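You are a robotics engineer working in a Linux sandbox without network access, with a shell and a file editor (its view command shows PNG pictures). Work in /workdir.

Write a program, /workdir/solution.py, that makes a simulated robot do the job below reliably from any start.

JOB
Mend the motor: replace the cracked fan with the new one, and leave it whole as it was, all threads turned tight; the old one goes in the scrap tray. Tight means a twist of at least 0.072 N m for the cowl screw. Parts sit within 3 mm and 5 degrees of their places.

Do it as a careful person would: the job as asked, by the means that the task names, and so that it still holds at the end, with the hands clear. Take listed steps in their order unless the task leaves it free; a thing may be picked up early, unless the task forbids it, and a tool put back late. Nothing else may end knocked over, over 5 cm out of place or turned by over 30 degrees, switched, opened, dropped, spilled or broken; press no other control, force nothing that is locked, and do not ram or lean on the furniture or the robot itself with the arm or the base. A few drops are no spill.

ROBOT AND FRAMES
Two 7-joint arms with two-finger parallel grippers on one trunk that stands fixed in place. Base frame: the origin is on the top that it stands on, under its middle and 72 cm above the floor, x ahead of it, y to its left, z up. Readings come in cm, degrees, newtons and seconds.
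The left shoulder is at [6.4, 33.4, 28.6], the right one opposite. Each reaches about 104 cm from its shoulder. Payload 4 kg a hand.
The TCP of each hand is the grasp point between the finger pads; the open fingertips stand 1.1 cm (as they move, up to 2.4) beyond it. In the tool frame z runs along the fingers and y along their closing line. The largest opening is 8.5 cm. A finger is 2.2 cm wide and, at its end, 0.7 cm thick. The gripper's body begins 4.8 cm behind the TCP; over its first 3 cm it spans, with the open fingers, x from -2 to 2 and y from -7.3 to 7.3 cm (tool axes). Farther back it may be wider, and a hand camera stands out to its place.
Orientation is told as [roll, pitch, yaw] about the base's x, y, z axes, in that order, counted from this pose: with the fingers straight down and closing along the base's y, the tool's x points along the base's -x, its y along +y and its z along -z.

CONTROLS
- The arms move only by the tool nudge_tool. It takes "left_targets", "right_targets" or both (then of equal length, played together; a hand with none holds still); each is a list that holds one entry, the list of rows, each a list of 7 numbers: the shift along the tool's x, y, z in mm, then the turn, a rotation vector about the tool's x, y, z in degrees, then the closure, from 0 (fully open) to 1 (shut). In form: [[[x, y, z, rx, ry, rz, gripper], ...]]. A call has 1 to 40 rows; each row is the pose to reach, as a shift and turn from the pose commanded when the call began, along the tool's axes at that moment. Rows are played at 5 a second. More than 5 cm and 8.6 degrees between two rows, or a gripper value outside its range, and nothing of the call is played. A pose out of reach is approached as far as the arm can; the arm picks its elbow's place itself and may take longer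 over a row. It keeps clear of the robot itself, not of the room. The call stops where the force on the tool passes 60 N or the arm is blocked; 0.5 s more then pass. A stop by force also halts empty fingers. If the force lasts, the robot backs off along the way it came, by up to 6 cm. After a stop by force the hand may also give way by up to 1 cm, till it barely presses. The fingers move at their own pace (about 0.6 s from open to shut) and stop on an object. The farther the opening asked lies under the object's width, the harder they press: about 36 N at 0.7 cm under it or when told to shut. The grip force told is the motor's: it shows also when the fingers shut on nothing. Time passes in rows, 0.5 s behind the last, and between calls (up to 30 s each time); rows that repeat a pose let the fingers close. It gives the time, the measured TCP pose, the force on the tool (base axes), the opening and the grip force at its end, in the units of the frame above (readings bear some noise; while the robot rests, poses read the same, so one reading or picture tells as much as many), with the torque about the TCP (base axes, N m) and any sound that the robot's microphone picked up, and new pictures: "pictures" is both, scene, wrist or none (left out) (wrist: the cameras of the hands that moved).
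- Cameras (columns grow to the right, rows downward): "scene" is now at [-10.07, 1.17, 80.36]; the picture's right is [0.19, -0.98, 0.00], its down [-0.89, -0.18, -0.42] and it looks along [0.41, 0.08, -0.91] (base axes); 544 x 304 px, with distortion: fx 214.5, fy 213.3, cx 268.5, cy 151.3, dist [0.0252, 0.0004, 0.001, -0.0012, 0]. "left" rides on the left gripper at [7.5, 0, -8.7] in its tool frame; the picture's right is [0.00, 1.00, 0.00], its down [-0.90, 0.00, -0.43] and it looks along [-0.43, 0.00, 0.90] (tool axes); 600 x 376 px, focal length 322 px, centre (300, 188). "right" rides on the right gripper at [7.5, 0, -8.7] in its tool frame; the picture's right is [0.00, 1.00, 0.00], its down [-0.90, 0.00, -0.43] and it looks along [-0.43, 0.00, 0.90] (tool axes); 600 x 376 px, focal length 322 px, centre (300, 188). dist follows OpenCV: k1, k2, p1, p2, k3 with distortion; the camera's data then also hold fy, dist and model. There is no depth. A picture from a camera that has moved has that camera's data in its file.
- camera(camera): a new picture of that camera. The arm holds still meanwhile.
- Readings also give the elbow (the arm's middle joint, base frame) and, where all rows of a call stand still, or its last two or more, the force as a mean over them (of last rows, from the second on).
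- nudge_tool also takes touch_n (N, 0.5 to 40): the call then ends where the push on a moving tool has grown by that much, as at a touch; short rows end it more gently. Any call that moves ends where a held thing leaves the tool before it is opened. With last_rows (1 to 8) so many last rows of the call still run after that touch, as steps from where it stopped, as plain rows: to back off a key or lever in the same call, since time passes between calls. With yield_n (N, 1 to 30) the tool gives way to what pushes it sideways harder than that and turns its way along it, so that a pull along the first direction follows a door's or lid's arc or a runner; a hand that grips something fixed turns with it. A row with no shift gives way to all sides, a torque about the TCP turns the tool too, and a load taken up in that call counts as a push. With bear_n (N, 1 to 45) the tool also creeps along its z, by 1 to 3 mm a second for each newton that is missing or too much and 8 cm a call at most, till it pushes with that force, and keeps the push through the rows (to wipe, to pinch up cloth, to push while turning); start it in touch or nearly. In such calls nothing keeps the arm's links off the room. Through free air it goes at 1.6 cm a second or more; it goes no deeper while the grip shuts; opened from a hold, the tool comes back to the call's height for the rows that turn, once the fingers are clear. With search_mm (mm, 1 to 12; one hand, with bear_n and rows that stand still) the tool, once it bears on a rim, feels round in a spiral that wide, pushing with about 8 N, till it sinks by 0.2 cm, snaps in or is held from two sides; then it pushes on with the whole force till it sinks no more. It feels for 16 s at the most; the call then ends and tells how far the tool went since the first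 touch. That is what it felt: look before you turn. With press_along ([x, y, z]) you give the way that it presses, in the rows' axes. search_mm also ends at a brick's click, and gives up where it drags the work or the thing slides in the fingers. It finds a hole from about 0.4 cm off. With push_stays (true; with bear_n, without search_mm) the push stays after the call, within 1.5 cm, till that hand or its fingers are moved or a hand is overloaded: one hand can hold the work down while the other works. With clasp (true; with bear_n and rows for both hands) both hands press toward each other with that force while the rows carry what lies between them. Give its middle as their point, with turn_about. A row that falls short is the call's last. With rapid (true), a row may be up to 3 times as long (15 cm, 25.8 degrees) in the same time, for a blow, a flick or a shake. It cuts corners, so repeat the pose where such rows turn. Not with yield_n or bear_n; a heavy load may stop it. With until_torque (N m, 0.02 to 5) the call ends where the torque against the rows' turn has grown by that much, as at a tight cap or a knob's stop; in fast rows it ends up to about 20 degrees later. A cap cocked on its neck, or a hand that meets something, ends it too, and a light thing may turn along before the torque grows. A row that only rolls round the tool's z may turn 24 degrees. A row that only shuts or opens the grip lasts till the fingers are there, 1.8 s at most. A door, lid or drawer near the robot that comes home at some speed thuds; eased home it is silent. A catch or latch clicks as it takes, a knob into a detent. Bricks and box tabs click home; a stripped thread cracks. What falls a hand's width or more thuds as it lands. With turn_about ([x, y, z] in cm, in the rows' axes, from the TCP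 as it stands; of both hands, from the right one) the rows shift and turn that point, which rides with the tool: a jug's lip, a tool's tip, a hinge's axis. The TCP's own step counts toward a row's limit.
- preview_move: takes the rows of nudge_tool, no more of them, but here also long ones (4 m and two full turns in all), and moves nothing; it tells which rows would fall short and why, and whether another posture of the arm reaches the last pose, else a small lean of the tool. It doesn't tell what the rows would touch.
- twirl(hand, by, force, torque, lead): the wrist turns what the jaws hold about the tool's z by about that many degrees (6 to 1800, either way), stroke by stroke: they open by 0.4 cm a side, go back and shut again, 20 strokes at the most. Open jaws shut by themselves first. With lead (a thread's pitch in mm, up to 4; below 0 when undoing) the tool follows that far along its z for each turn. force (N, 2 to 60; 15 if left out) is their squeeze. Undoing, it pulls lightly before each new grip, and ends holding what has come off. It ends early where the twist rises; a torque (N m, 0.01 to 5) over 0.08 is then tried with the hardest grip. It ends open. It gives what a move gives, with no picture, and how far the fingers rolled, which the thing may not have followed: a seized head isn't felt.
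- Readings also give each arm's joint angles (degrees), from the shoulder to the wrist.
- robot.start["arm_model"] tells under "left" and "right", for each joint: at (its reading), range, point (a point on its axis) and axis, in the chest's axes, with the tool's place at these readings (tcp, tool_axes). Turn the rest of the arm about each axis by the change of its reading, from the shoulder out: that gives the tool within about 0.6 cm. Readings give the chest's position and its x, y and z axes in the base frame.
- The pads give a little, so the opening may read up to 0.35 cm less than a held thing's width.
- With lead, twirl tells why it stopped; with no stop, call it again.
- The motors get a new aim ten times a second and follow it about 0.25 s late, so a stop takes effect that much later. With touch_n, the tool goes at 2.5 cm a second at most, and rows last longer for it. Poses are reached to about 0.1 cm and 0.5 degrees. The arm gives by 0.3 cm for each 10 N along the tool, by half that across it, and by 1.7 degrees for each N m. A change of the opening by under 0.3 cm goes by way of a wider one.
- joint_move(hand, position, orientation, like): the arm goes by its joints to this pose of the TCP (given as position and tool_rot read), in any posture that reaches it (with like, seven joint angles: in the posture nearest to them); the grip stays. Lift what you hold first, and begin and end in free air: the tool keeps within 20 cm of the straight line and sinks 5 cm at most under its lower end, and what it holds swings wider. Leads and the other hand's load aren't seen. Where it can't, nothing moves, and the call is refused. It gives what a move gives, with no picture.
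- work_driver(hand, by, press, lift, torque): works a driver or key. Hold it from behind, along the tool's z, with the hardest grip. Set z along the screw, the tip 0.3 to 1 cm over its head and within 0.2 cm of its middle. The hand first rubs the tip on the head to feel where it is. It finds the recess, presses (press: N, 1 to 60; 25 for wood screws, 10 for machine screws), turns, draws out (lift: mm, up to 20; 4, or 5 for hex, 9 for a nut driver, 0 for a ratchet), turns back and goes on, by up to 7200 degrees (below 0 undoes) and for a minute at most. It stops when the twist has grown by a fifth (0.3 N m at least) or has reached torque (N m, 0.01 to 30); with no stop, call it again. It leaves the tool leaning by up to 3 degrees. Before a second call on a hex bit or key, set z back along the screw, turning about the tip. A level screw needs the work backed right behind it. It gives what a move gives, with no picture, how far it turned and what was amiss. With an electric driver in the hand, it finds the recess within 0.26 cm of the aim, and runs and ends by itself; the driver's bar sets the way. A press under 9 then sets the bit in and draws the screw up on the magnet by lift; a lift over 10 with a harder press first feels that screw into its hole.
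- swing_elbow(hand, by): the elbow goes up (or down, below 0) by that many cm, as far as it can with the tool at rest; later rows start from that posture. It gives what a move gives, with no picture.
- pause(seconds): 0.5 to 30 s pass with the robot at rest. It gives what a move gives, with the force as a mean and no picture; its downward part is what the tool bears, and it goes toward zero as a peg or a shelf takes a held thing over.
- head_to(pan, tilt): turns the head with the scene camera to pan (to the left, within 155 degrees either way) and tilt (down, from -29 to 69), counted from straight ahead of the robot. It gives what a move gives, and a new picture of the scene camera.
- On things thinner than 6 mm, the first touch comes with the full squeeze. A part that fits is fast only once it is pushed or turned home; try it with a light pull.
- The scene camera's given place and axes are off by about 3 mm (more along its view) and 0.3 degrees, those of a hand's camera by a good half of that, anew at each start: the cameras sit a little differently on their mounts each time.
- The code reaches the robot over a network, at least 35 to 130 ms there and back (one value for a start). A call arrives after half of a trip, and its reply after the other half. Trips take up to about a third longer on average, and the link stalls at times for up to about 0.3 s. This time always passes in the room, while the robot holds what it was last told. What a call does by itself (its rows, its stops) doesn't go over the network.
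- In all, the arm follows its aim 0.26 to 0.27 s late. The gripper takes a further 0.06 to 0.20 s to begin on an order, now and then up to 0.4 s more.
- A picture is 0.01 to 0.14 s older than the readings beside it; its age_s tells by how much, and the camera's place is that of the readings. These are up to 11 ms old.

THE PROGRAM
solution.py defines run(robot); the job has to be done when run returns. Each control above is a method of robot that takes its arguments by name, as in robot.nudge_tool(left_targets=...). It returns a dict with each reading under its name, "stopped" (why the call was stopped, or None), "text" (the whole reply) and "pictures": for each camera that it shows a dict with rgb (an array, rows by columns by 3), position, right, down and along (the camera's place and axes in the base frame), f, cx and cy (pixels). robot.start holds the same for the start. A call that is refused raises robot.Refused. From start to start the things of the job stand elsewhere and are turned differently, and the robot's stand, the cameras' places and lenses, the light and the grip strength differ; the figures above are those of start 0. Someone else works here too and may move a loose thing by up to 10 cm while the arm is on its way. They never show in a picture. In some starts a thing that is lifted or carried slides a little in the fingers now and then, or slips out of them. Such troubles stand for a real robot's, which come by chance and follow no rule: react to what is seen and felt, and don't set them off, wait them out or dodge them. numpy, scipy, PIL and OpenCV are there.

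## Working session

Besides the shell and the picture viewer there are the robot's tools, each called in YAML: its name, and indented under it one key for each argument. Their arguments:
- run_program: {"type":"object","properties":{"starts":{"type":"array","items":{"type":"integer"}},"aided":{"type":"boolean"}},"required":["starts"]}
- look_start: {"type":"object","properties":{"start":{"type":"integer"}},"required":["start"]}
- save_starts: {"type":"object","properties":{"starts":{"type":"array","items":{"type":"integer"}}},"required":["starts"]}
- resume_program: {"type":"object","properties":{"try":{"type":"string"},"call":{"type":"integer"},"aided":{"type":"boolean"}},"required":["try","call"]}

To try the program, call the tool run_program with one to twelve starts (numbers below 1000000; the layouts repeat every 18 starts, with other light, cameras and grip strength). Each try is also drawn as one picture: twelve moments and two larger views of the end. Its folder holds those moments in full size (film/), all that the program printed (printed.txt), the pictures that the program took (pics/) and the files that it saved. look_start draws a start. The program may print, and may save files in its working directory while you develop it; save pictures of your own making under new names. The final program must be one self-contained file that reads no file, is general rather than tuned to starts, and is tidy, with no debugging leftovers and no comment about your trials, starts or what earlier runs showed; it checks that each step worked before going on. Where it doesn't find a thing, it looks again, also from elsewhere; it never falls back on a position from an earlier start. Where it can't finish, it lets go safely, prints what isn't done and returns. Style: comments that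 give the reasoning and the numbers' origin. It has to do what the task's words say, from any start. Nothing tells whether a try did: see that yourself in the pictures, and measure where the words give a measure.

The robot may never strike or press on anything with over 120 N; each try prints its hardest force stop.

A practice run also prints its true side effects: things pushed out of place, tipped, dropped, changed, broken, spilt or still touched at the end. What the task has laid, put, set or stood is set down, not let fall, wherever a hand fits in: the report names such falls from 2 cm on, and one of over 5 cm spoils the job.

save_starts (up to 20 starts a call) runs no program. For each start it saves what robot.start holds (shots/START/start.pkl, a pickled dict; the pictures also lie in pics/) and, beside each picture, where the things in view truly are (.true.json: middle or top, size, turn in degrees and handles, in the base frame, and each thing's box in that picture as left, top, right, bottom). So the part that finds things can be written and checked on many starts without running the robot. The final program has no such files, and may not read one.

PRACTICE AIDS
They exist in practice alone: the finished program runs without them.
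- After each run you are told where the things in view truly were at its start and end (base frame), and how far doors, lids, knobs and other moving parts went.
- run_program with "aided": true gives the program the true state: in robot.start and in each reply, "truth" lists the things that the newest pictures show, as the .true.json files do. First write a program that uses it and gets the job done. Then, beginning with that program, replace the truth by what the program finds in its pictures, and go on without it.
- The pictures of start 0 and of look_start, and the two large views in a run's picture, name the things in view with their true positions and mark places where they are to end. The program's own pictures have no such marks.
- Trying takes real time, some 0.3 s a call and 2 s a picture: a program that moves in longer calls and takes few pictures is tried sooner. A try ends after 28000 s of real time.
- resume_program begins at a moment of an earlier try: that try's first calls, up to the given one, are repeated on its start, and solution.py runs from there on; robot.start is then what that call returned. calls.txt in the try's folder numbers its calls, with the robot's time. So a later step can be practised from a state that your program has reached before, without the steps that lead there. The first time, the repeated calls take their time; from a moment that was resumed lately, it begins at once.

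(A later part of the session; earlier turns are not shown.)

```bash
cd /workdir; cat src/c_vision.py
```

```text
# ------------------------------------------------------------------------------ fitting shapes

def stroke(start, end, count):
    """Points on a straight line, short of its ends, and the way along it."""
    start, end = np.array(start, float), np.array(end, float)
    shares = (np.arange(count)[:, None] + 1) / (count + 1)
    return start + shares * (end - start), np.tile((end - start) / np.linalg.norm(end - start), (count, 1))


def join(lines):
    return tuple(map(np.concatenate, zip(*lines)))


def ring(radius, z, count):
    angles = (np.arange(count) + 0.5) * 360 / count
    return (np.array([radius * direction(a) + z * UP for a in angles]),
            np.array([direction(a + 90) for a in angles]))


def spokes(inner, outer, z, number, count):
    return join(stroke(inner * direction(a) + z * UP, outer * direction(a) + z * UP, count)
                for a in np.arange(number) * 360 / number)


def oblong(x, y, z, count):
    corners = np.array([[x, -y, z], [x, y, z], [-x, y, z], [-x, -y, z]])
    return join(stroke(corners[i - 1], corners[i], count) for i in range(4))


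def edge(line, colour, frame=Pose()):
    """The border of a face that lies to the left of the line and has more of that colour than
    what lies beyond. The face looks along the z axis of frame."""
    points, along = line
    count = len(points)
    return (frame(points), along @ frame.R.T, np.tile(frame.R[:, 2], (count, 1)),
            np.tile(np.array(colour, float), (count, 1)), np.zeros(count))


def bar(line, width, colour=(0, 0, 0)):
    """A thin bar. Without a colour, it only has to differ alike from both its sides."""
    return edge(line, colour)[:4] + (np.full(len(line[0]), width),)


class Shape:
    """The edges and bars that a thing shows, as points in its own frame."""

    CLEAR = 0.08    # contrast that counts as seen: several times the grain of the worst camera

    def __init__(self, *marks):
        self.points, self.along, self.facing, self.colour, self.width = join(marks)

    def drawn(self, picture, pose):
        """Where the marks would be: pixels, the way across them, how far to both sides their
        contrast is taken, and whether the camera can see them."""
        points = pose(self.points)
        pixels = picture.project(points)
        along = picture.project(pose(self.points + 0.02 * self.along)) - pixels
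        along /= np.linalg.norm(along, axis=1, keepdims=True) + 1e-9
        rays = picture.camera.p - points
        distance = np.linalg.norm(rays, axis=1)
        facing = np.sum(rays * (self.facing @ pose.R.T), 1) > 0.08 * distance
        sides = 1.0 + 0.5 * self.width * picture.focal[0] / distance
        return pixels, along[:, ::-1] * [1, -1], sides, facing & picture.sees(pixels, 4)

    def contrast(self, picture, pixels, across, sides):
        middle = picture.colours(pixels)
        left, right = (picture.colours(pixels + way * across * sides[:, None]) for way in (1, -1))
        ridge = np.sqrt(np.maximum(np.sum((middle - left) * (middle - right), -1), 0))
        ridge *= np.sum((2 * middle - left - right) * self.colour, -1) >= 0
        return np.where(self.width > 0, ridge, np.sum((left - right) * self.colour, -1))

    def slide(self, picture, poses, reach):
        """Slides the drawing of each pose over the picture, by up to reach pixels. Returns the
        pose and the shift that fit best. A mark that should show but doesn't counts against."""
        steps = np.arange(-reach, reach + 0.1)
        shifts = np.stack(np.meshgrid(steps, steps), -1).reshape(-1, 1, 2)
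        best = (-np.inf,)
        for pose in poses:
            pixels, across, sides, shown = self.drawn(picture, pose)
            contrast = np.maximum(self.contrast(picture, pixels + shifts, across, sides), 0)
            scores = (np.tanh(contrast / (2 * self.CLEAR)) - 0.3) @ shown
            if scores.max() > best[0]:
                best = (scores.max(), pose, shifts[scores.argmax(), 0])
        return best[1:]

    def match(self, picture, pose, reach, shift=0):
        """Looks across each mark for its place, to a fraction of a pixel. Returns these places,
        the way across, and a weight from 1 (just where expected) to 0 (not found)."""
        pixels, across, sides, shown = self.drawn(picture, pose)
        steps = np.arange(-reach, reach + 0.1, 0.25)[:, None]
        contrast = self.contrast(picture, pixels + shift + steps[..., None] * across, across, sides)
        peak = (contrast * (1 - 0.5 * (steps / reach) ** 2)).argmax(0)
        height = contrast[peak, np.arange(len(peak))]
        crest = np.maximum(contrast - 0.7 * height, 0) * (np.abs(steps - steps[peak, 0]) < 1.3)
        offset = np.sum(crest * steps, 0) / (crest.sum(0) + 1e-9)
        found = shown & (height > self.CLEAR) & (height > 1.05 * np.maximum(contrast[0], contrast[-1]))
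        return pixels + shift + across * offset[:, None], across, found / (1 + (3 * offset / reach) ** 2)

    def fit(self, pictures, placed, spread, shift=0):
        """Least squares for the unknowns of placed, which gives the thing's pose for each picture.
        spread is how far each may be from 0. Returns them, and the share of marks that agree."""
        unknown = np.zeros(len(spread))
        for reach in (4.0, 3.0, 2.0, 2.0, 2.0):
            matches = [self.match(picture, pose, reach, shift)
                       for picture, pose in zip(pictures, placed(unknown * spread))]
            shift = 0

            def misses(guess):
                return np.concatenate([0.5 * guess] + [
                    np.sum((picture.project(pose(self.points)) - places) * across, 1) * np.sqrt(weights)
                    for picture, pose, (places, across, weights)
                    in zip(pictures, placed(guess * spread), matches)])
            unknown = least_squares(misses, unknown, method='lm').x
        shown = sum(self.drawn(picture, pose)[3].sum() for picture, pose in zip(pictures, placed(unknown * spread)))
        return unknown * spread, sum(np.sum(weights > 0.4) for _, _, weights in matches) / max(shown, 20)

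    def place(self, picture, poses, reach, spread, pivot=Pose()):
        """The best of poses, refined. It may shift along and turn about the axes of pivot, a frame
        that rides with it, as far as spread says."""
        pose, shift = self.slide(picture, poses, reach)

        def placed(change):
            return [(pose @ pivot).changed(change) @ pivot.inverse()]
        change, share = self.fit([picture], placed, np.array(spread, float), shift)
        return placed(change)[0], share


def spots(picture, looks, near, within, lift=0.0):
    """Likely places of a thing that stands lift above the bench, the best first, with a score up
    to 1. Each entry of looks is a colour that has to show (or with 'not' must not), at some height,
    between two radii around the thing's axis. The shares multiply, so no colour alone makes a find."""
    step = 0.5
    offsets = np.arange(-within - 15, within + 15, step)
    cells = np.stack(np.meshgrid(near[0] + offsets, near[1] + offsets, [lift]), -1)[:, :, 0]
    scores = (apart(cells, near) < within).astype(np.float32)
    for colour, z, inner, outer in looks:
        pixels = picture.project(cells + z * UP)
        shows = picture.shows(colour.split()[-1], pixels) ^ colour.startswith('not')
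        shows = np.where(picture.sees(pixels), shows, 0.15 if inner == 0 else 0.5).astype(np.float32)
        radii = step * np.hypot(*np.indices((2 * int(outer / step) + 1,) * 2) - int(outer / step))
        kernel = ((radii >= inner) & (radii <= outer)).astype(np.float32)
        scores *= cv2.filter2D(shows, -1, kernel / kernel.sum())
    found = []
    while len(found) < 3 and scores.max() > 0.08:
        found.append((scores.max(), cells[np.unravel_index(scores.argmax(), scores.shape)]))
        scores[apart(cells, found[-1][1]) < 8] = 0
    return found


# ----------------------------------------------------------------------------------- the things
# Sizes are measured from hand camera pictures of the parts, to about 0.02 cm for the marks.

SCREW_OUT, SCREW_TOP = 5.8, 13.2    # tight screw heads: from the axis along the ears, and height
LUG_END = 6.9                       # the lugs under the ears end this far from the axis
STAND_TOP, TRAY_FLOOR = 7.0, 0.4
RED, GREY = np.array([1.0, 0, 0]), np.full(3, 1 / 3)
FREE = (1, 1, 1, 10, 10, 10)        # how far a fit may shift and turn a thing that can lie anyhow
FALLEN_LEAST = 0.4                  # seen aslant, a part hides up to half of its own marks


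def grille(z, colour=(0, 0, 0)):
    return bar(join([ring(2.87, z, 36), ring(3.66, z, 44), spokes(2.2, 4.2, z, 6, 6)]), 0.2, colour)


def wall(z, way):
    """The cowl's outline: its foot on the side that faces the camera, its top on the other."""
    points, along, _, colour, width = edge(ring(4.59, z, 50), (0, -1, 0))
    return points, along, way * points * [1, 1, 0] / 4.59, colour, width


def around(line, colour, number, frame=Pose()):
    return [edge(line, colour, standing((0, 0, 0), a) @ frame) for a in np.arange(number) * 360 / number]


def prong(root, end, half_width, z, count):
    corners = [[root, -half_width, z], [end, -half_width, z], [end, half_width, z], [root, half_width, z]]
    return join(stroke(a, b, count) for a, b in zip(corners, corners[1:]))


def fan_shape(against_bench):
    """Disc, hub, bore and ten blades. The bore is shorter along x, as the shaft is along the ears."""
    return Shape(edge(ring(3.6, 0.22, 50), against_bench), edge(ring(1.19, 2.2, 16), GREY),
                 edge(oblong(0.32, 0.435, 2.2, 5), -GREY), bar(spokes(2.1, 3.5, 1.0, 10, 4), 0.12, GREY))


class Kind:
    """A kind of thing. Its frame has its origin in the middle of its foot, with z up. All kinds
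    look the same after half a turn."""

    def __init__(self, name, looks, shape, least, radius, height, foot=0.0, round_=True,
                 give=(1, 1, 0, 0, 0, 10), seat=None, width=None, opening=None, grip_height=0.0):
        self.name, self.looks, self.shape = name, looks, shape
        self.least = least      # share of its marks that must agree; wrong fits stay below it
        self.radius, self.height, self.round = radius, height, round_
        self.foot, self.seat = foot, seat   # the height of its origin off the motor, and on it
        self.give = give        # how far a fit off the motor may shift (cm) and turn it (degrees)
        self.width, self.opening, self.grip_height = width, opening, grip_height

    def best_fit(self, picture, poses, leeway, give):
        """The pose that fits best within leeway cm of one of poses, however it is turned, and the
        share of the marks that agree."""
        distance = np.linalg.norm(poses[0]([0, 0, self.height]) - picture.camera.p)
        # A round thing's middle shows at any turn. The turn comes next, and is chosen once more
        # when all else fits, as only a few marks tell one blade or spoke from the next.
        for step, reach in ((180 if self.round else 6, np.ceil(leeway * picture.focal[0] / distance)),
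                            (4, 2), (12 if self.round else 90, 0)):
            turned = [pose.changed([0, 0, 0, 0, 0, a]) for pose in poses for a in range(0, 180, step)]
            pose, share = self.shape.place(picture, turned, reach, give, Pose(UP * self.grip_height))
            poses = [pose]
        return pose, share

    def fitted(self, picture, poses, leeway, give):
        pose, share = self.best_fit(picture, poses, leeway, give)
        return pose if share >= self.least else None

    def find(self, picture, near, within):
        """Its pose if it stands upright within so many cm of near, or None."""
        for _, place in spots(picture, self.looks, near, within):
            # The colours tell its middle to about a seventh of its size.
            pose = self.fitted(picture, [standing(place + self.foot * UP, 0)], 0.6 + 0.2 * self.radius, self.give)
            if pose:
                return pose
        return None

    def fallen(self, picture, near, within):
        """Its pose if it lies within so many cm of near, on or against whatever is there, or None.
        A picture has no depth, so all heights up to the motor's are tried, with all leans."""
        middle, fits = UP * self.looks[0][1], []
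        for lift in (0.4, 1.5, 2.7, 4.0, 5.5, 7.0, 10.0, 13.0, 15.0):
            # A steep part stands on the bench with its rim, which tells how high its middle is.
            tilts = [tilt for tilt in range(0, 76, 15) if tilt <= 30 or abs(3.6 * np.sin(np.radians(tilt)) - lift) < 1]
            leans = [tilt * direction(a) for tilt in tilts for a in np.linspace(0, 360, 1 + tilt // 4, False)]
            for score, place in spots(picture, self.looks[:2], near, within, lift)[:2]:
                if score > 0.4:
                    poses = [Pose(place + middle, rotation(lean)) @ Pose(-middle) for lean in leans]
                    fits.append(self.best_fit(picture, poses, 0.9, FREE))
        # A fit that is seen edge-on has too few marks to be trusted.
        fits = [(pose, share) for pose, share in fits if self.shape.drawn(picture, pose)[3].mean() > 0.6]
        pose, share = max(fits, key=lambda fit: fit[1], default=(None, 0))
        return pose if share >= FALLEN_LEAST else None

    def on_motor(self, picture, motor):
        """Its pose if it is on the motor, be it home or lying askew on top, or None."""
        seat, give = motor.shifted(UP * self.seat), (0.5, 0.5, 0.5, 4, 4, 10)
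        askew = [seat.changed([0, 0, z, x, y, 0]) for z in (0.7, 1.5, 2.3) for x in (-10, 0, 10) for y in (-10, 0, 10)]
        return self.fitted(picture, [seat], 0.5, give) or self.fitted(picture, askew, 1.5, give)

    def held(self, picture, hand, grip):
        """Its frame in the hand's frame, or None. The pads fix it along y, but between them it can
        slide and swing, so a poor fit is tried again from all such places."""
        pads = Pose([0, 0, 1.5])
        slid = [[x, 0, z, 0, swing, 0] for x in np.arange(-0.6, 0.7, 0.3) for z in np.arange(-0.3, 1.6, 0.3)
                for swing in np.arange(-18, 19, 3)]
        best, most = None, self.least
        for changes, reach in (([np.zeros(6)], 8), (slid, 3)):
            poses = [(hand @ pads).changed(change) @ pads.inverse() @ grip for change in changes]
            pose, share = self.shape.place(picture, poses, reach, (0.3, 0.2, 0.3, 1, 3, 3), grip.inverse() @ pads)
            if share >= most:
                best, most = hand.inverse() @ pose, share
            if most >= self.least + 0.15:
                break
        return best


# The motor is known by its plate and by its cowl's grille high above that. x runs along the ears.
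MOTOR = Kind('motor', [('orange', 1.2, 0, 8), ('green', 0, 10, 14), ('dark', 15.8, 0, 4.2)],
             Shape(edge(oblong(8.475, 7.475, 1.2, 30), RED), grille(15.8, (0, 0, 1))),
             least=0.55, radius=7.0, height=17.0, round_=False)
# Cowl and fans are held by the knob or hub, with the fingertips 0.2 cm short of grille or blades.
COWL = Kind('cowl', [('dark', 2.5, 0, 4.5), ('not green', 4.6, 0, 1.2), ('not dark', 2.5, 6.5, 8),
                     ('green', 0, 7.5, 9)],
            Shape(grille(3.35), wall(0.2, 1), wall(3.16, -1),
                  *around(prong(4.9, 6.72, 0.96, 0.3, 4), (0, -1, 0), 2)),
            least=0.45, radius=6.8, height=4.6, seat=12.4, width=2.8, opening=4.6, grip_height=6.0)
FAN = dict(radius=3.7, height=2.2, seat=12.9, width=2.4, opening=4.2, grip_height=3.7)
NEW_FAN = Kind('new fan', [('white', 0.6, 0, 3.4), ('not white', 0, 4.2, 5.5), ('green', 0, 4.2, 5.5)],
               fan_shape(RED), least=0.6, **FAN)
OLD_FAN = Kind('cracked fan', [('orange', 0.6, 0, 3.4), ('not orange', 0, 4.2, 5.5)],
               fan_shape((1, -1, 0)), least=0.4, **FAN)
# The driver's origin is its bit's tip. Black pads face along x, a white cross is on top, and the
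# way bar runs along y. In its stand it may lean by 2 degrees.
PAD = Pose((2.124, 0, 15.71), rotation([0, 90, 0]))
DRIVER = Kind('driver', [('blue', 12.5, 0, 2), ('blue', 17, 0, 2), ('blue', 22, 0, 2), ('not blue', 17, 3.5, 6),
                         ('green', 0, 10, 14)],
              Shape(*around(oblong(3.225, 1.29, 0, 14), (0, 0, -1), 2, PAD),
                    *around(prong(0.11, 0.5, 0.11, 21.9, 2), RED, 4)),
              least=0.7, radius=3.2, height=21.9, foot=0.8, round_=False, give=(1, 1, 0.1, 1.5, 1.5, 10),
              width=4.2, opening=6.6, grip_height=18.6)
TRAY = Kind('scrap tray', [('red', 3, 0, 8), ('not red', 3, 9.5, 12)],
            Shape(edge(oblong(8, 7, TRAY_HEIGHT, 16), (1, -1, 0))),
            least=0.55, radius=7.0, height=TRAY_HEIGHT, round_=False, give=(1, 1, 0.3, 0, 0, 10))
FAN_IN_TRAY = [('orange', 1.0, 0, 3.4), ('red', TRAY_FLOOR, 4.2, 5.0)]
STAND_HOLE = Shape(edge(ring(0.47, STAND_TOP, 24), -GREY))


def screws_stand(picture, cowl, hanging_free):
    """Whether both loose screws are upright in the cowl's ears. Their heads (0.45 cm in radius)
    are then brighter than the ear all round, within the 0.2 cm that the holes give them. Hanging,
    a head's top is 0.75 cm over the cowl's foot and it is 1.7 times as bright or more; standing on
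    the thread it is 1.3 cm over it, and 1.6 times as bright. A screw that leans shows under 1.35."""
    steps = np.arange(-0.2, 0.21, 0.05)
    shifts = np.stack(np.meshgrid(steps, steps, [0.75 if hanging_free else 1.3]), -1).reshape(-1, 1, 3)

    def brightness(side, radius):
        points = cowl(shifts + [side * SCREW_OUT, 0, 0] + ring(radius, 0, 24)[0])
        return picture.colours(picture.project(points)).mean(-1) + 0.02
    ratios = [np.quantile(brightness(side, 0.3) / brightness(side, 0.52), 0.2, axis=1).max() for side in (1, -1)]
    return min(ratios) > (1.5 if hanging_free else 1.25)


def way_bar(picture, driver):
    """Whether the driver is set to drive in, and on which side (1 or -1 along its y) the bar
    sticks out; None if that doesn't show. It drives in with the green end pushed in, and then the
    red end sticks out. Glare may pale the end, so it is told by how it differs from all beside it."""
    def tints(places):
        pixels = picture.project(driver([[[0, side * y, z] for y, z in places] for side in (1, -1)]))
        colours = np.log(picture.colours(pixels) + 0.04)
        return colours - colours.mean(-1, keepdims=True)
    ends = tints([(2.9, z) for z in np.linspace(9.2, 10.8, 9)])
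    beside = tints([(2.9, 8.0), (3.8, 9.0), (3.8, 10.0), (3.8, 11.0), (3.2, 12.0)])
    odd = np.linalg.norm(ends[:, :, None] - beside[:, None], axis=-1).min(2).mean(1)
    if odd.max() < 0.05 + 2 * odd.min():
        return None
    red, green, _ = ends[odd.argmax()].mean(0)
    return red > green, 1 - 2 * odd.argmax()
```

```bash
cd /workdir; cat src/d_arm.py
```

```text
# ---------------------------------------------------------------------------------------- arms

# From arm_model: the links' lengths up to the TCP. An elbow that bends by 2 to 145 degrees keeps
# the wrist 24.3 to 73.5 cm from the shoulder.
UPPER_ARM, FOREARM, HAND_LENGTH = 42.1, 31.4, 31.0
NEAREST, FARTHEST = 24.3, 73.5
TOP_HEIGHT = 49.0       # higher up, the wrist can't keep the fingers pointing down
FINGER_DEPTH = 2.4      # the fingertips stand up to this far beyond the TCP
CAMERA_OUT = 10.5       # how far the hand camera sticks out sideways ...
CAMERA_UP = 6.0         # ... from this far above the TCP on
WIDEST = 8.5
LEVEL_TOOL = np.diag([-1.0, 1.0, -1.0])     # the tool's axes at roll, pitch and yaw 0


class Arm:
    """One arm. It works with the elbow up and the fingers down, so that its posture follows from
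    the TCP's place and the hand's heading alone."""

    def __init__(self, job, name):
        self.job, self.robot, self.name = job, job.robot, name
        start = job.robot.start
        model = start['arm_model'][name]
        chest = Pose(start['chest position'], np.array(start['chest axes']).T)
        joints = chest(model['point'])
        self.shoulder = np.array([joints[0, 0], joints[0, 1], joints[1, 2]])
        self.swing_sign = np.sign(model['axis'][0][2])  # +1: joint 1 counts as bearings do
        self.closure = 0.0
        self.load = None        # the kind of part in the fingers ...
        self.grip = None        # ... and its frame in the tool's frame
        self.mount = np.zeros(6)
        self.calibrated = False

    def read(self, what):
        return np.array(self.job.readings[f'{self.name}_{what}'])

    @property
    def pose(self):
        turn = Rotation.from_euler('xyz', self.read('tool_rot'), degrees=True).as_matrix()
        return Pose(self.read('position'), turn @ LEVEL_TOOL)

    def bearing(self, p):
        return angle_of(np.asarray(p) - self.shoulder)

    def twist(self, pose):
        """The last joint's angle in this pose; it is 0 with the camera away from the shoulder."""
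        return wrap(pose.heading - self.bearing(pose.p))

    def slack(self, pose):
        """By how many cm the pose is within reach."""
        span = np.linalg.norm(pose([0, 0, -HAND_LENGTH]) - self.shoulder)
        return min(span - NEAREST, FARTHEST - span)

    def leaning(self, p, heading):
        """The most upright pose at p that is within reach: a lean moves the wrist in or out."""
        axis = direction(self.bearing(p) + 90)
        for tilt in sorted(np.arange(-24.0, 25.0), key=abs):
            pose = hanging(p, heading, axis * tilt)
            if self.slack(pose) >= 1.0:
                return pose
        return hanging(p, heading)

    def nudge(self, rows, **options):
        rows = [[float(x) for x in row] + [self.closure] for row in rows]
        reply = self.job.call('nudge_tool', **{f'{self.name}_targets': [rows]}, **options)
        if self.load and self.read('width') < self.load.width - 1.0:
            raise Slipped(self)
        return reply

    def rows_to(self, poses):
        steps = [self.pose.inverse() @ pose for pose in poses]
        return [np.r_[step.p * 10, rotation_vector(step.R)] for step in steps]

    def follow(self, path, stride=4.0, **options):
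        """Goes through the poses of path in even rows, with short ones at both ends so that
        nothing jerks. Returns why it was stopped, if it was."""
        path = [self.pose] + list(path)
        steps = [a.inverse() @ b for a, b in zip(path, path[1:])]
        turns = [rotation_vector(step.R) for step in steps]
        # Rows may differ by 5 cm and 8.6 degrees; 7 degrees leave room for the pose's error.
        marks = np.cumsum([0] + [max(np.linalg.norm(step.p) / stride, np.linalg.norm(turn) / 7, 1e-6)
                                 for step, turn in zip(steps, turns)])
        count = int(np.ceil(marks[-1]))
        paces = np.ones(count) if count < 3 else np.r_[0.35, np.ones(count), 0.35]
        poses = []
        for mark in np.cumsum(paces) / paces.sum() * marks[-1]:
            i = min(np.searchsorted(marks, mark) - 1, len(steps) - 1)
            share = (mark - marks[i]) / (marks[i + 1] - marks[i])
            poses.append(path[i].changed(np.r_[steps[i].p, turns[i]] * share))
        # 24 rows turn by less than half a turn, so a rotation vector can't be taken the other way.
        for part in np.array_split(np.arange(len(poses)), np.ceil(len(poses) / 24)):
            stopped = self.nudge(self.rows_to([poses[i] for i in part]), **options)['stopped']
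            if stopped:
                return stopped
        return None

    def is_at(self, pose):
        miss = self.pose.inverse() @ pose
        return np.linalg.norm(miss.p) < 1.5 and np.linalg.norm(rotation_vector(miss.R)) < 5

    def move(self, *path, stride=4.0):
        """A move through free air, which has to arrive. A low elbow may be in the trunk's way."""
        stopped = self.follow(path, stride)
        if not stopped and not self.is_at(path[-1]) and apart(self.pose.p, path[-1].p) < 3:
            self.raise_elbow()
            stopped = self.follow(path[-1:], stride)
        if stopped or not self.is_at(path[-1]):
            raise Trouble(f'the {self.name} arm did not arrive ({stopped or "out of reach"})')

    def rise(self, by, stride=4.0):
        self.move(self.pose.shifted(UP * by), stride=stride)

    def settle(self, goal, point=(0, 0, 0), within=0.06):
        """Brings a point that rides with the tool to where goal has it. Poses are reached to
        0.1 cm and 0.5 degrees only, but are read far better, so the miss is sent again. Small
        errors of angle are made up for by a shift, as the joints don't follow tiny turns."""
        for _ in range(6):
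            now = self.pose
            miss = goal(point) - now(point)
            if np.linalg.norm(rotation_vector(now.R.T @ goal.R)) > 0.8 or np.linalg.norm(miss) > 1:
                self.follow([goal])
            elif np.linalg.norm(miss * [1, 1, 0.4]) > within:
                self.follow([now.shifted(miss)])
            else:
                break

    def feel(self, shift, newtons, stride=0.2):
        """Goes along shift in short rows till something is touched. Returns whether it was."""
        return bool(self.follow([self.pose.shifted(shift)], stride, touch_n=newtons))

    def bear(self, newtons, rows, roll=0.0, **options):
        """Presses along the tool's z for so many rows, rolling by roll degrees in each."""
        return self.nudge([[0, 0, 0, 0, 0, roll * (i + 1)] for i in range(rows)],
                          bear_n=newtons, **options)

    def open_to(self, width):
        self.load = self.grip = None
        self.closure = 1 - width / WIDEST
        self.nudge([np.zeros(6)] * 2)

    def shut(self):
        self.closure = 1.0
        self.nudge([np.zeros(6)] * 2)
        return self.read('width')

    def raise_elbow(self):
        """With the hand near the shoulder, the elbow creeps sideways and down toward the trunk."""
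        span = self.pose([0, 0, -HAND_LENGTH]) - self.shoulder
        length = np.linalg.norm(span)
        bend = np.arccos(min((UPPER_ARM ** 2 + length ** 2 - FOREARM ** 2) / (2 * UPPER_ARM * length), 1))
        highest = self.shoulder[2] + UPPER_ARM * np.sin(np.arcsin(span[2] / length) + bend)
        if highest - self.read('elbow')[2] > 5.0:
            self.job.call('swing_elbow', hand=self.name, by=25)

    def straighten(self):
        """Brings the arm into the plane through its shoulder and hand, with the last joint in the
        middle of its range. Left to itself the arm twists its upper arm and may end at a joint's
        limit. This is done high up, as a move by the joints may sag by 5 cm."""
        now = self.pose
        height = min(max(now.p[2], 40.0 + (self.grip.p[2] if self.load else 0)), TOP_HEIGHT)
        self.follow([now.shifted(UP * (height - now.p[2]))])
        bearing = self.bearing(now.p)
        # Close to the shoulder the joints may find no way; further out they do.
        for out in (0, 6, 12):
            goal = self.leaning(np.r_[now.p[:2], height] + out * direction(bearing), bearing)
            turn = Rotation.from_matrix(goal.R @ LEVEL_TOOL).as_euler('xyz', degrees=True)
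            try:
                self.job.call('joint_move', hand=self.name, position=goal.p.tolist(), orientation=turn.tolist(),
                              like=[float(self.swing_sign * bearing), 5, 0, 85, 0, 90, 0])
                return
            except self.robot.Refused:
                continue

    def route(self, start, end):
        """Points from start to end: the straight line, bent round the trunk and the shoulders."""
        line = np.linspace(start, end, int(apart(start, end) / 1.5) + 5)
        for centre, radius in self.job.pillars():
            radius = min(radius, apart(start, centre), apart(end, centre))
            if apart(line, centre).min() < radius - 0.2:
                inside = np.flatnonzero(apart(line, centre) < radius - 0.1)
                first, last = angle_of(line[[inside[0] - 1, inside[-1] + 1]] - centre)
                # The first joint can't pass straight behind, so round the own shoulder no wrap.
                swing = last - first if centre is self.shoulder else wrap(last - first)
                arc = [centre + radius * direction(first + swing * share)
                       for share in np.linspace(0, 1, int(abs(swing) / 6) + 2)]
                line = np.vstack([line[:inside[0]], arc, line[inside[-1] + 1:]])
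        return line

    def clearance(self, points):
        """The least height of the TCP over each point that leaves 2 cm under the hand (7.3 cm to
        each side), its camera and its load, and keeps the wrist far enough from the shoulder."""
        tops = self.job.bench.tops
        least = np.maximum(tops(points, 8.0) + FINGER_DEPTH, tops(points, CAMERA_OUT + 1.5) - CAMERA_UP)
        if self.load:
            least = np.maximum(least, tops(points, self.load.radius + 1.5) + self.grip.p[2] + 0.6)
        wrist = self.shoulder[2] + np.sqrt(np.maximum(NEAREST ** 2 - apart(points, self.shoulder) ** 2, 0))
        return np.minimum(np.maximum(least, wrist - HAND_LENGTH) + 2.0, TOP_HEIGHT)

    def travel(self, goal):
        """Up, across at a height that clears all on the way, and down to goal."""
        self.job.make_way(self, self.route(self.pose.p, goal.p))
        joints = np.abs(self.read('joint angles'))
        # Joints 3 and 7 end at 175 degrees. A load is swung about only where it has to be.
        if joints[2] > (110 if self.load else 60) or max(joints[6], abs(self.twist(self.pose))) > 150:
            self.straighten()
        now = self.pose
        line = self.route(now.p, goal.p)
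        least = maximum_filter1d(self.clearance(line), 3)
        heights = np.linspace(max(now.p[2], least.max()), max(goal.p[2], least.max()), len(line))
        if self.load:
            # A load goes up late and comes down early, so that it wouldn't have far to fall.
            before, ahead = np.maximum.accumulate(least), np.maximum.accumulate(least[::-1])[::-1]
            heights = np.maximum(np.minimum(before, ahead), min(now.p[2], goal.p[2]))
        path = [now.shifted(UP * max(heights[0] - now.p[2], 0))]
        for share, p, z in zip(np.linspace(0, 1, len(line)), line, heights):
            heading = self.bearing(p) + np.interp(share, [0, 1], [self.twist(now), self.twist(goal)])
            pose = hanging([p[0], p[1], z], heading, now.lean + share * (goal.lean - now.lean))
            path.append(pose if self.slack(pose) >= 1.0 else self.leaning(pose.p, heading))
        self.move(*path, goal, stride=3.0 if self.load else 4.5)
        self.raise_elbow()
```

```bash
cd /workdir; sed -n 1,330p src/e_job.py
```

```text
# ---------------------------------------------------------------------- finding and handling

STEEP = 25.0    # the hand leans with a part up to this; beyond, it would need too much room


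def is_home(pose, seat, turn=4.0):
    """Whether a part sits where it belongs. The job allows 0.3 cm and 5 degrees."""
    miss = seat.inverse() @ pose
    return np.linalg.norm(miss.p) < 0.3 and miss.tilt < 4 and abs(wrap(miss.heading, 180)) < turn


class Workplace:
    """The robot at its bench: what it knows of the things there, and how it handles them."""

    def __init__(self, robot):
        self.robot, self.readings = robot, robot.start
        self.arms = [Arm(self, 'left'), Arm(self, 'right')]
        self.trunk = np.array(robot.start['chest position'])
        self.bench = Bench()
        self.pictures = []
        self.where = {}         # kind: its pose as last seen or left
        self.dropped = set()    # the kinds that lie as they fell
        self.making_way = False

    def call(self, control, **arguments):
        reply = getattr(self.robot, control)(**arguments)
        if 'left_position' in reply:
            self.readings = reply
        return reply

    @property
    def motor(self):
        return self.where[MOTOR]

    def note(self, kind, pose):
        self.where[kind] = pose
        self.bench.things[kind.name] = (pose.p, kind.radius, pose.p[2] + kind.height)

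    def other(self, arm):
        return self.arms[arm is self.arms[0]]

    # Choosing hands and headings.

    def pillars(self):
        """Trunk and shoulders, with the distance that a passing hand and its camera keep."""
        return [(self.trunk, 16.0)] + [(arm.shoulder, 16.0) for arm in self.arms]

    def discomfort(self, arm, poses):
        """How awkward poses of about one height are: for the last joint, for the reach, and for
        the room that the camera and the gripper's sides have."""
        heights, z = self.bench.heights(), poses[0].p[2]
        lens_room, side_room = self.bench.room(heights > z + CAMERA_UP - 1), self.bench.room(heights > z + 3)
        costs = []
        for pose in poses:
            cost = (arm.twist(pose) / 100) ** 4 + max(0, 2.0 - arm.slack(pose)) + pose.tilt / 8
            lens, sides = pose([CAMERA_OUT - 2, 0, 0]), pose([[0, 5, 0], [0, -5, 0]])
            for centre, _ in self.pillars():
                cost += max(0, 13.0 - apart(lens, centre)) + max(0, 14.0 - apart(pose.p, centre))
            cost += max(0, 7.0 - lens_room[self.bench.index(lens)])
            costs.append(cost + max(0, 4.0 - side_room[self.bench.index(sides)].min()))
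        return np.array(costs)

    def best(self, arm, poses):
        return poses[self.discomfort(arm, poses).argmin()]

    def easiest(self, arm, p):
        return self.best(arm, [arm.leaning(p, heading) for heading in range(0, 360, 15)])

    def hand_for(self, *places, fine=True):
        """The arm that is most at ease at all these places of the TCP. Fine work goes to the one
        whose camera is calibrated, unless that is much worse off."""
        def cost(arm):
            total = -(3.0 if fine else 0.6) * arm.calibrated
            for p in places:
                total += self.discomfort(arm, [self.easiest(arm, p)])[0]
                # Reaching past the trunk brings the forearm close to it.
                total += max(0, 12.0 - apart(np.linspace(arm.shoulder, p, 30), self.trunk).min())
            return total
        return min(self.arms, key=cost)

    def make_way(self, worker, line):
        """Moves the other arm aside if it is near the worker's way, best to where it is out of the
        way of all the work. The wall is at the bench's back, so the hand isn't parked that way, nor
        does it pass close by its shoulder, which would swing the elbow out."""
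        idle = self.other(worker)

        def distance(p, places):
            lanes = np.linspace(worker.shoulder, places, 10).reshape(-1, 3)
            return apart(np.linspace(idle.shoulder, p, 7)[3:, None], lanes).min()
        now = idle.pose.p
        # Two hands with their cameras need 21 cm between them; 26 leaves a margin.
        if self.making_way or distance(now, line) > 26:
            return
        work = np.vstack([line] + [place for place, _, _ in self.bench.things.values()])
        back = self.bench.back(self.where[MOTOR].p if MOTOR in self.where else line[-1])
        places = [np.r_[(idle.shoulder + 27 * direction(a))[:2], 42.0] for a in range(-150, 151, 10)]
        places = [p for p in places if (p - idle.shoulder) @ back < 3 and apart(p, self.trunk) > 22
                  and abs(idle.bearing(p) - idle.bearing(now)) < 125
                  and apart(np.linspace(now, p, 20), self.trunk).min() > min(19, apart(now, self.trunk) - 1)]
        place = max(places, default=now, key=lambda p: min(distance(p, line), 30) + 0.5 * min(distance(p, work), 34)
                    - 0.03 * apart(p, now))
        if distance(place, line) > distance(now, line) + 2:
            self.making_way = True
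            try:
                idle.travel(hanging(place, idle.bearing(place)))
            finally:
                self.making_way = False

    # Looking.

    def look(self, arm):
        picture = Picture(self.call('camera', camera=arm.name)['pictures'][arm.name], arm)
        self.pictures.append(picture)
        if not arm.load:
            self.bench.add(picture)
        return picture

    def look_round(self):
        """Three pictures of the head's camera, which together cover the bench."""
        pictures = [Picture(self.call('head_to', pan=pan, tilt=65)['pictures']['scene']) for pan in (60, -60, 0)]
        for picture in pictures:
            self.bench.add(picture)
        return pictures

    def look_down(self, arm, place, height, twist=None):
        """A picture from above place, with the hand turned as is easiest or by about twist. What
        the hand holds hides the picture's lower part, so a laden hand stands back by 4 cm."""
        p = np.r_[place[:2], max(height, arm.clearance([place])[0])]
        turns = np.arange(0, 360, 15) if twist is None else twist + np.arange(-30, 31, 15)
        pose = self.best(arm, [arm.leaning(p, arm.bearing(p) + turn) for turn in turns])
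        if arm.load:
            pose = arm.leaning(pose([-4, 0, 0]), pose.heading)
        arm.travel(pose)
        return self.look(arm)

    def within_reach(self, arm, p):
        return arm.slack(arm.leaning(p, 0)) >= 1.0 and apart(p, arm.shoulder) > 12 and apart(p, self.trunk) > 10

    def outlooks(self, arms, last):
        """Pictures to search in, from ever more places: the newest ones, a hand's from high over
        where the thing was last, turned three ways, the head's, and a hand's from round about."""
        def from_above(place, twist=None):
            able = [arm for arm in arms if self.within_reach(arm, place + 40 * UP)]
            able.sort(key=lambda arm: apart(place, arm.shoulder))
            return [self.look_down(arm, place, 40.0, twist) for arm in able[:1]]
        yield self.pictures[-3:]
        for twist in (0, 110, -110):
            yield from_above(last, twist)
        yield self.look_round()
        places = self.bench.cells[::20, ::20][self.bench.room(~self.bench.bare)[::20, ::20] > 3]
        for place in sorted(places, key=lambda p: apart(p, last))[:5]:
            yield from_above(place)

    def locate(self, kind, arm=None):
        """Looks closely at the likeliest places till the thing is found. A part that has fallen
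        may turn its back on the camera, so that is looked at from three sides."""
        arms, tried = [arm] if arm else self.arms, []
        height = max(kind.height + 20, 28 if kind is TRAY or kind in self.dropped else 0)
        last = (self.where.get(kind) or self.where.get(MOTOR) or self.arms[0].pose).p * [1, 1, 0]
        looks = kind.looks[:2] if kind in self.dropped else kind.looks
        within = 35 if kind in self.where else 90

        def guesses():
            if kind in self.where:
                yield last
            for pictures in self.outlooks(arms, last):
                found = [spot for picture in pictures for spot in spots(picture, looks, last, within)]
                found = [p for _, p in sorted(found, key=lambda spot: -spot[0])
                         if any(self.within_reach(hand, p + height * UP) for hand in arms)]
                yield from [p for p in found if all(apart(p, q) > 5 for q in tried)][:1]
        for place in guesses():
            tried.append(place)
            hand = arm or self.hand_for(np.r_[place[:2], kind.height], fine=False)
            for twist in (0, 110, -110) if kind in self.dropped else (None,):
                pose = self.sight(kind, self.look_down(hand, place, height, twist), place, 14)
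                if pose:
                    return self.note(kind, pose)
        raise Trouble(f'the {kind.name} is nowhere to be seen')

    def sight(self, kind, picture, near, within):
        """The thing's pose if the picture shows it near there, on the motor or off it."""
        if kind.seat and apart(near, self.motor.p) < 5:
            pose, seat = kind.on_motor(picture, self.motor), self.motor.shifted(UP * kind.seat)
            if pose:
                # The seat is known better than one picture can tell it.
                return standing(seat.p, pose.heading) if is_home(pose, seat, 10) else pose
        return (kind.fallen if kind in self.dropped else kind.find)(picture, near, within)

    def calibrate(self, arm):
        """Fits the motor's place and the error of the camera's mount together. An error of the
        mount turns with the hand while the motor stays, and two heights tell a shift from a
        tilt, so six views give both to about 0.03 cm."""
        motor = self.motor
        pictures = []
        for height, twist in ((45, 0), (45, 120), (31, 120), (31, 0), (31, -120), (45, -120)):
            arm.travel(arm.leaning(motor.p + UP * height, arm.bearing(motor.p) + twist))
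            pictures.append(self.look(arm))
        # A first fit that knows nothing of the mount is a few pixels off in the other views.
        seen = [MOTOR.fitted(picture, [motor], 1.0, MOTOR.give) for picture in pictures]
        pictures = [picture for picture, pose in zip(pictures, seen) if pose]
        if len(pictures) < 4:
            raise Trouble("the motor can't be measured")
        motor = standing(np.median([pose.p for pose in seen if pose], 0), motor.heading)

        def placed(change):
            return [picture.given @ picture.given.changed(change[:6]).inverse() @ motor.changed(change[6:])
                    for picture in pictures]
        # The mount is off by about 0.17 cm and 0.17 degrees.
        change, _ = MOTOR.shape.fit(pictures, placed, np.array([0.17] * 6 + [1, 1, 0, 0, 0, 3]))
        arm.mount, arm.calibrated = change[:6], True
        self.note(MOTOR, motor.changed(change[6:]))

    # Taking and setting down.

    def grasps(self, arm, kind):
        """The hand's poses for holding the thing. The fingers close along the driver's bar and
        along the cowl's ears, so that the camera sees a pad, or both screws."""
        thing = self.where[kind]
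        p = thing([0, 0, kind.grip_height])
        if thing.tilt > STEEP:
            # An upright hand takes the hub or knob with a corner of its pads (2.2 cm wide).
            out = angle_of(thing.R[:, 2])
            p = thing([0, 0, kind.grip_height - FINGER_DEPTH]) + UP * FINGER_DEPTH + 1.1 * direction(out)
            return [arm.leaning(p, out + turn) for turn in (0, 180)]
        headings = thing.heading + np.array({COWL: (90, 270), DRIVER: (0, 180)}.get(kind, range(0, 360, 18)))
        poses = [hanging(p, heading, thing.lean) for heading in headings]
        return poses if arm.slack(poses[0]) >= 1.0 else [arm.leaning(p, heading) for heading in headings]

    def approach(self, arm, kind):
        """Goes to 5 cm over the thing until a picture from there shows it just as expected, as
        it may have been moved meanwhile. Returns the pose for holding it."""
        above = UP * (max(kind.height - kind.grip_height, 0) + 5.0)
        for _ in range(6):
            planned = self.best(arm, self.grasps(arm, kind))
            arm.closure = 1 - kind.opening / WIDEST
            arm.travel(planned.shifted(above))
            expected, picture = self.where[kind], self.look(arm)
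            if kind in self.dropped:
                # It was measured just now, and from here it may show only its edge.
                seen = kind.fitted(picture, [expected], 0.8, FREE) or expected
            else:
                seen = self.sight(kind, picture, expected.p, 8)
            if not seen:
                self.locate(kind, arm)
                continue
            self.note(kind, seen)
            grasp = min(self.grasps(arm, kind), key=lambda pose: abs(wrap(pose.heading - planned.heading)))
            if apart(grasp.p, planned.p) < 1.0 and abs(wrap(grasp.heading - planned.heading)) < 10:
                arm.settle(grasp.shifted(above), within=0.1)
                return grasp
        raise Trouble(f"the {kind.name} doesn't stay where it is seen")

    def grip(self, arm, kind):
        for _ in range(4):
            grasp = self.approach(arm, kind)
            touched = arm.feel(grasp.p - arm.pose.p, 8.0, 0.5)
            # A touch at the very end only means that the thing lies a little higher than measured.
            if np.linalg.norm(grasp.p - arm.pose.p) < 0.8:
                arm.settle(arm.pose.shifted(UP * 0.3) if touched else grasp)
                if abs(arm.shut() - kind.width) < 0.4:
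                    arm.load, arm.grip = kind, arm.pose.inverse() @ self.where[kind]
                    return
            arm.open_to(kind.opening + 1.0)
            arm.rise(6.0, 2.0)
            self.locate(kind, arm)
        raise Trouble(f"the {kind.name} can't be gripped")

    def take(self, arm, kind):
        """Grips the thing and lifts it clear of what it stood on or in. Returns a picture of it."""
        for _ in range(3):
            self.grip(arm, kind)
            thing, grasp = self.where[kind], arm.pose
            # Nothing here weighs over 3 N, so 12 N mean that it is still fastened.
            if arm.feel(thing.R[:, 2] * 2.0, 12.0, 0.4):
                arm.move(grasp, stride=0.3)
                self.release(arm, thing)
                raise Stuck(f"the {kind.name} doesn't come off")
            self.bench.forget(kind.name)
            self.dropped.discard(kind)
            arm.move(arm.pose.shifted(thing.R[:, 2] * 8.0 if kind is DRIVER else UP * 3.0), stride=2.0)
            picture = self.check_grip(arm)
            if thing.tilt <= STEEP:
                return picture
            self.put_aside(arm)     # there it lies flat and can be taken properly
        raise Trouble(f"the {kind.name} doesn't lie flat")

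    def check_grip(self, arm):
        """Measures where the load is in the fingers now, as it may have slid."""
        picture = self.look(arm)
        arm.grip = arm.load.held(picture, arm.pose, arm.grip) or arm.grip
        return picture

    def release(self, arm, pose):
        kind = arm.load
        arm.open_to(kind.opening)
        self.note(kind, pose)
        arm.rise(9.0 if kind is DRIVER else 6.0)

    def holding(self, arm, place, headings):
        """The easiest way to have the load upright at place: the load's pose."""
        hand = self.best(arm, [standing(place, heading) @ arm.grip.inverse() for heading in headings])
        return hand @ arm.grip

    def bring(self, arm, pose, above):
        """Carries the load to so many cm over pose, and makes sure of its place in the hand."""
        arm.travel(pose.shifted(UP * above) @ arm.grip.inverse())
        return self.check_grip(arm)

    def aim(self, arm, pose, above):
        arm.settle(pose.shifted(UP * above) @ arm.grip.inverse(), arm.grip.p)

    def over(self, arm, place, above):
        """Brings the load to so many cm over place. Returns the pose in which it will touch down
        there, and a picture. It is upright, unless the hand would have to lean too far for that,
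        or has to lean at the end of its reach; then it lands on its rim."""
        hand = self.holding(arm, place, range(0, 360, 15)) @ arm.grip.inverse()
        if hand.tilt > STEEP or arm.slack(hand) < 1.0:
            hand = self.easiest(arm, place + UP * arm.load.grip_height)
        pose = hand @ arm.grip
        pose = Pose(place + UP * arm.load.radius * np.sin(np.radians(pose.tilt)), pose.R)
        return pose, self.bring(arm, pose, above)

    def set_down(self, arm, pose, above):
        """Lowers the load, which has been brought so many cm over pose, till it stands there. If
        it meets something before, it is kept. Returns whether it was set down."""
        self.aim(arm, pose, above)
        if not arm.feel(-UP * (above - 1.0), 4.0, 0.5):
            arm.feel(-UP * 2.0, 4.0)
```

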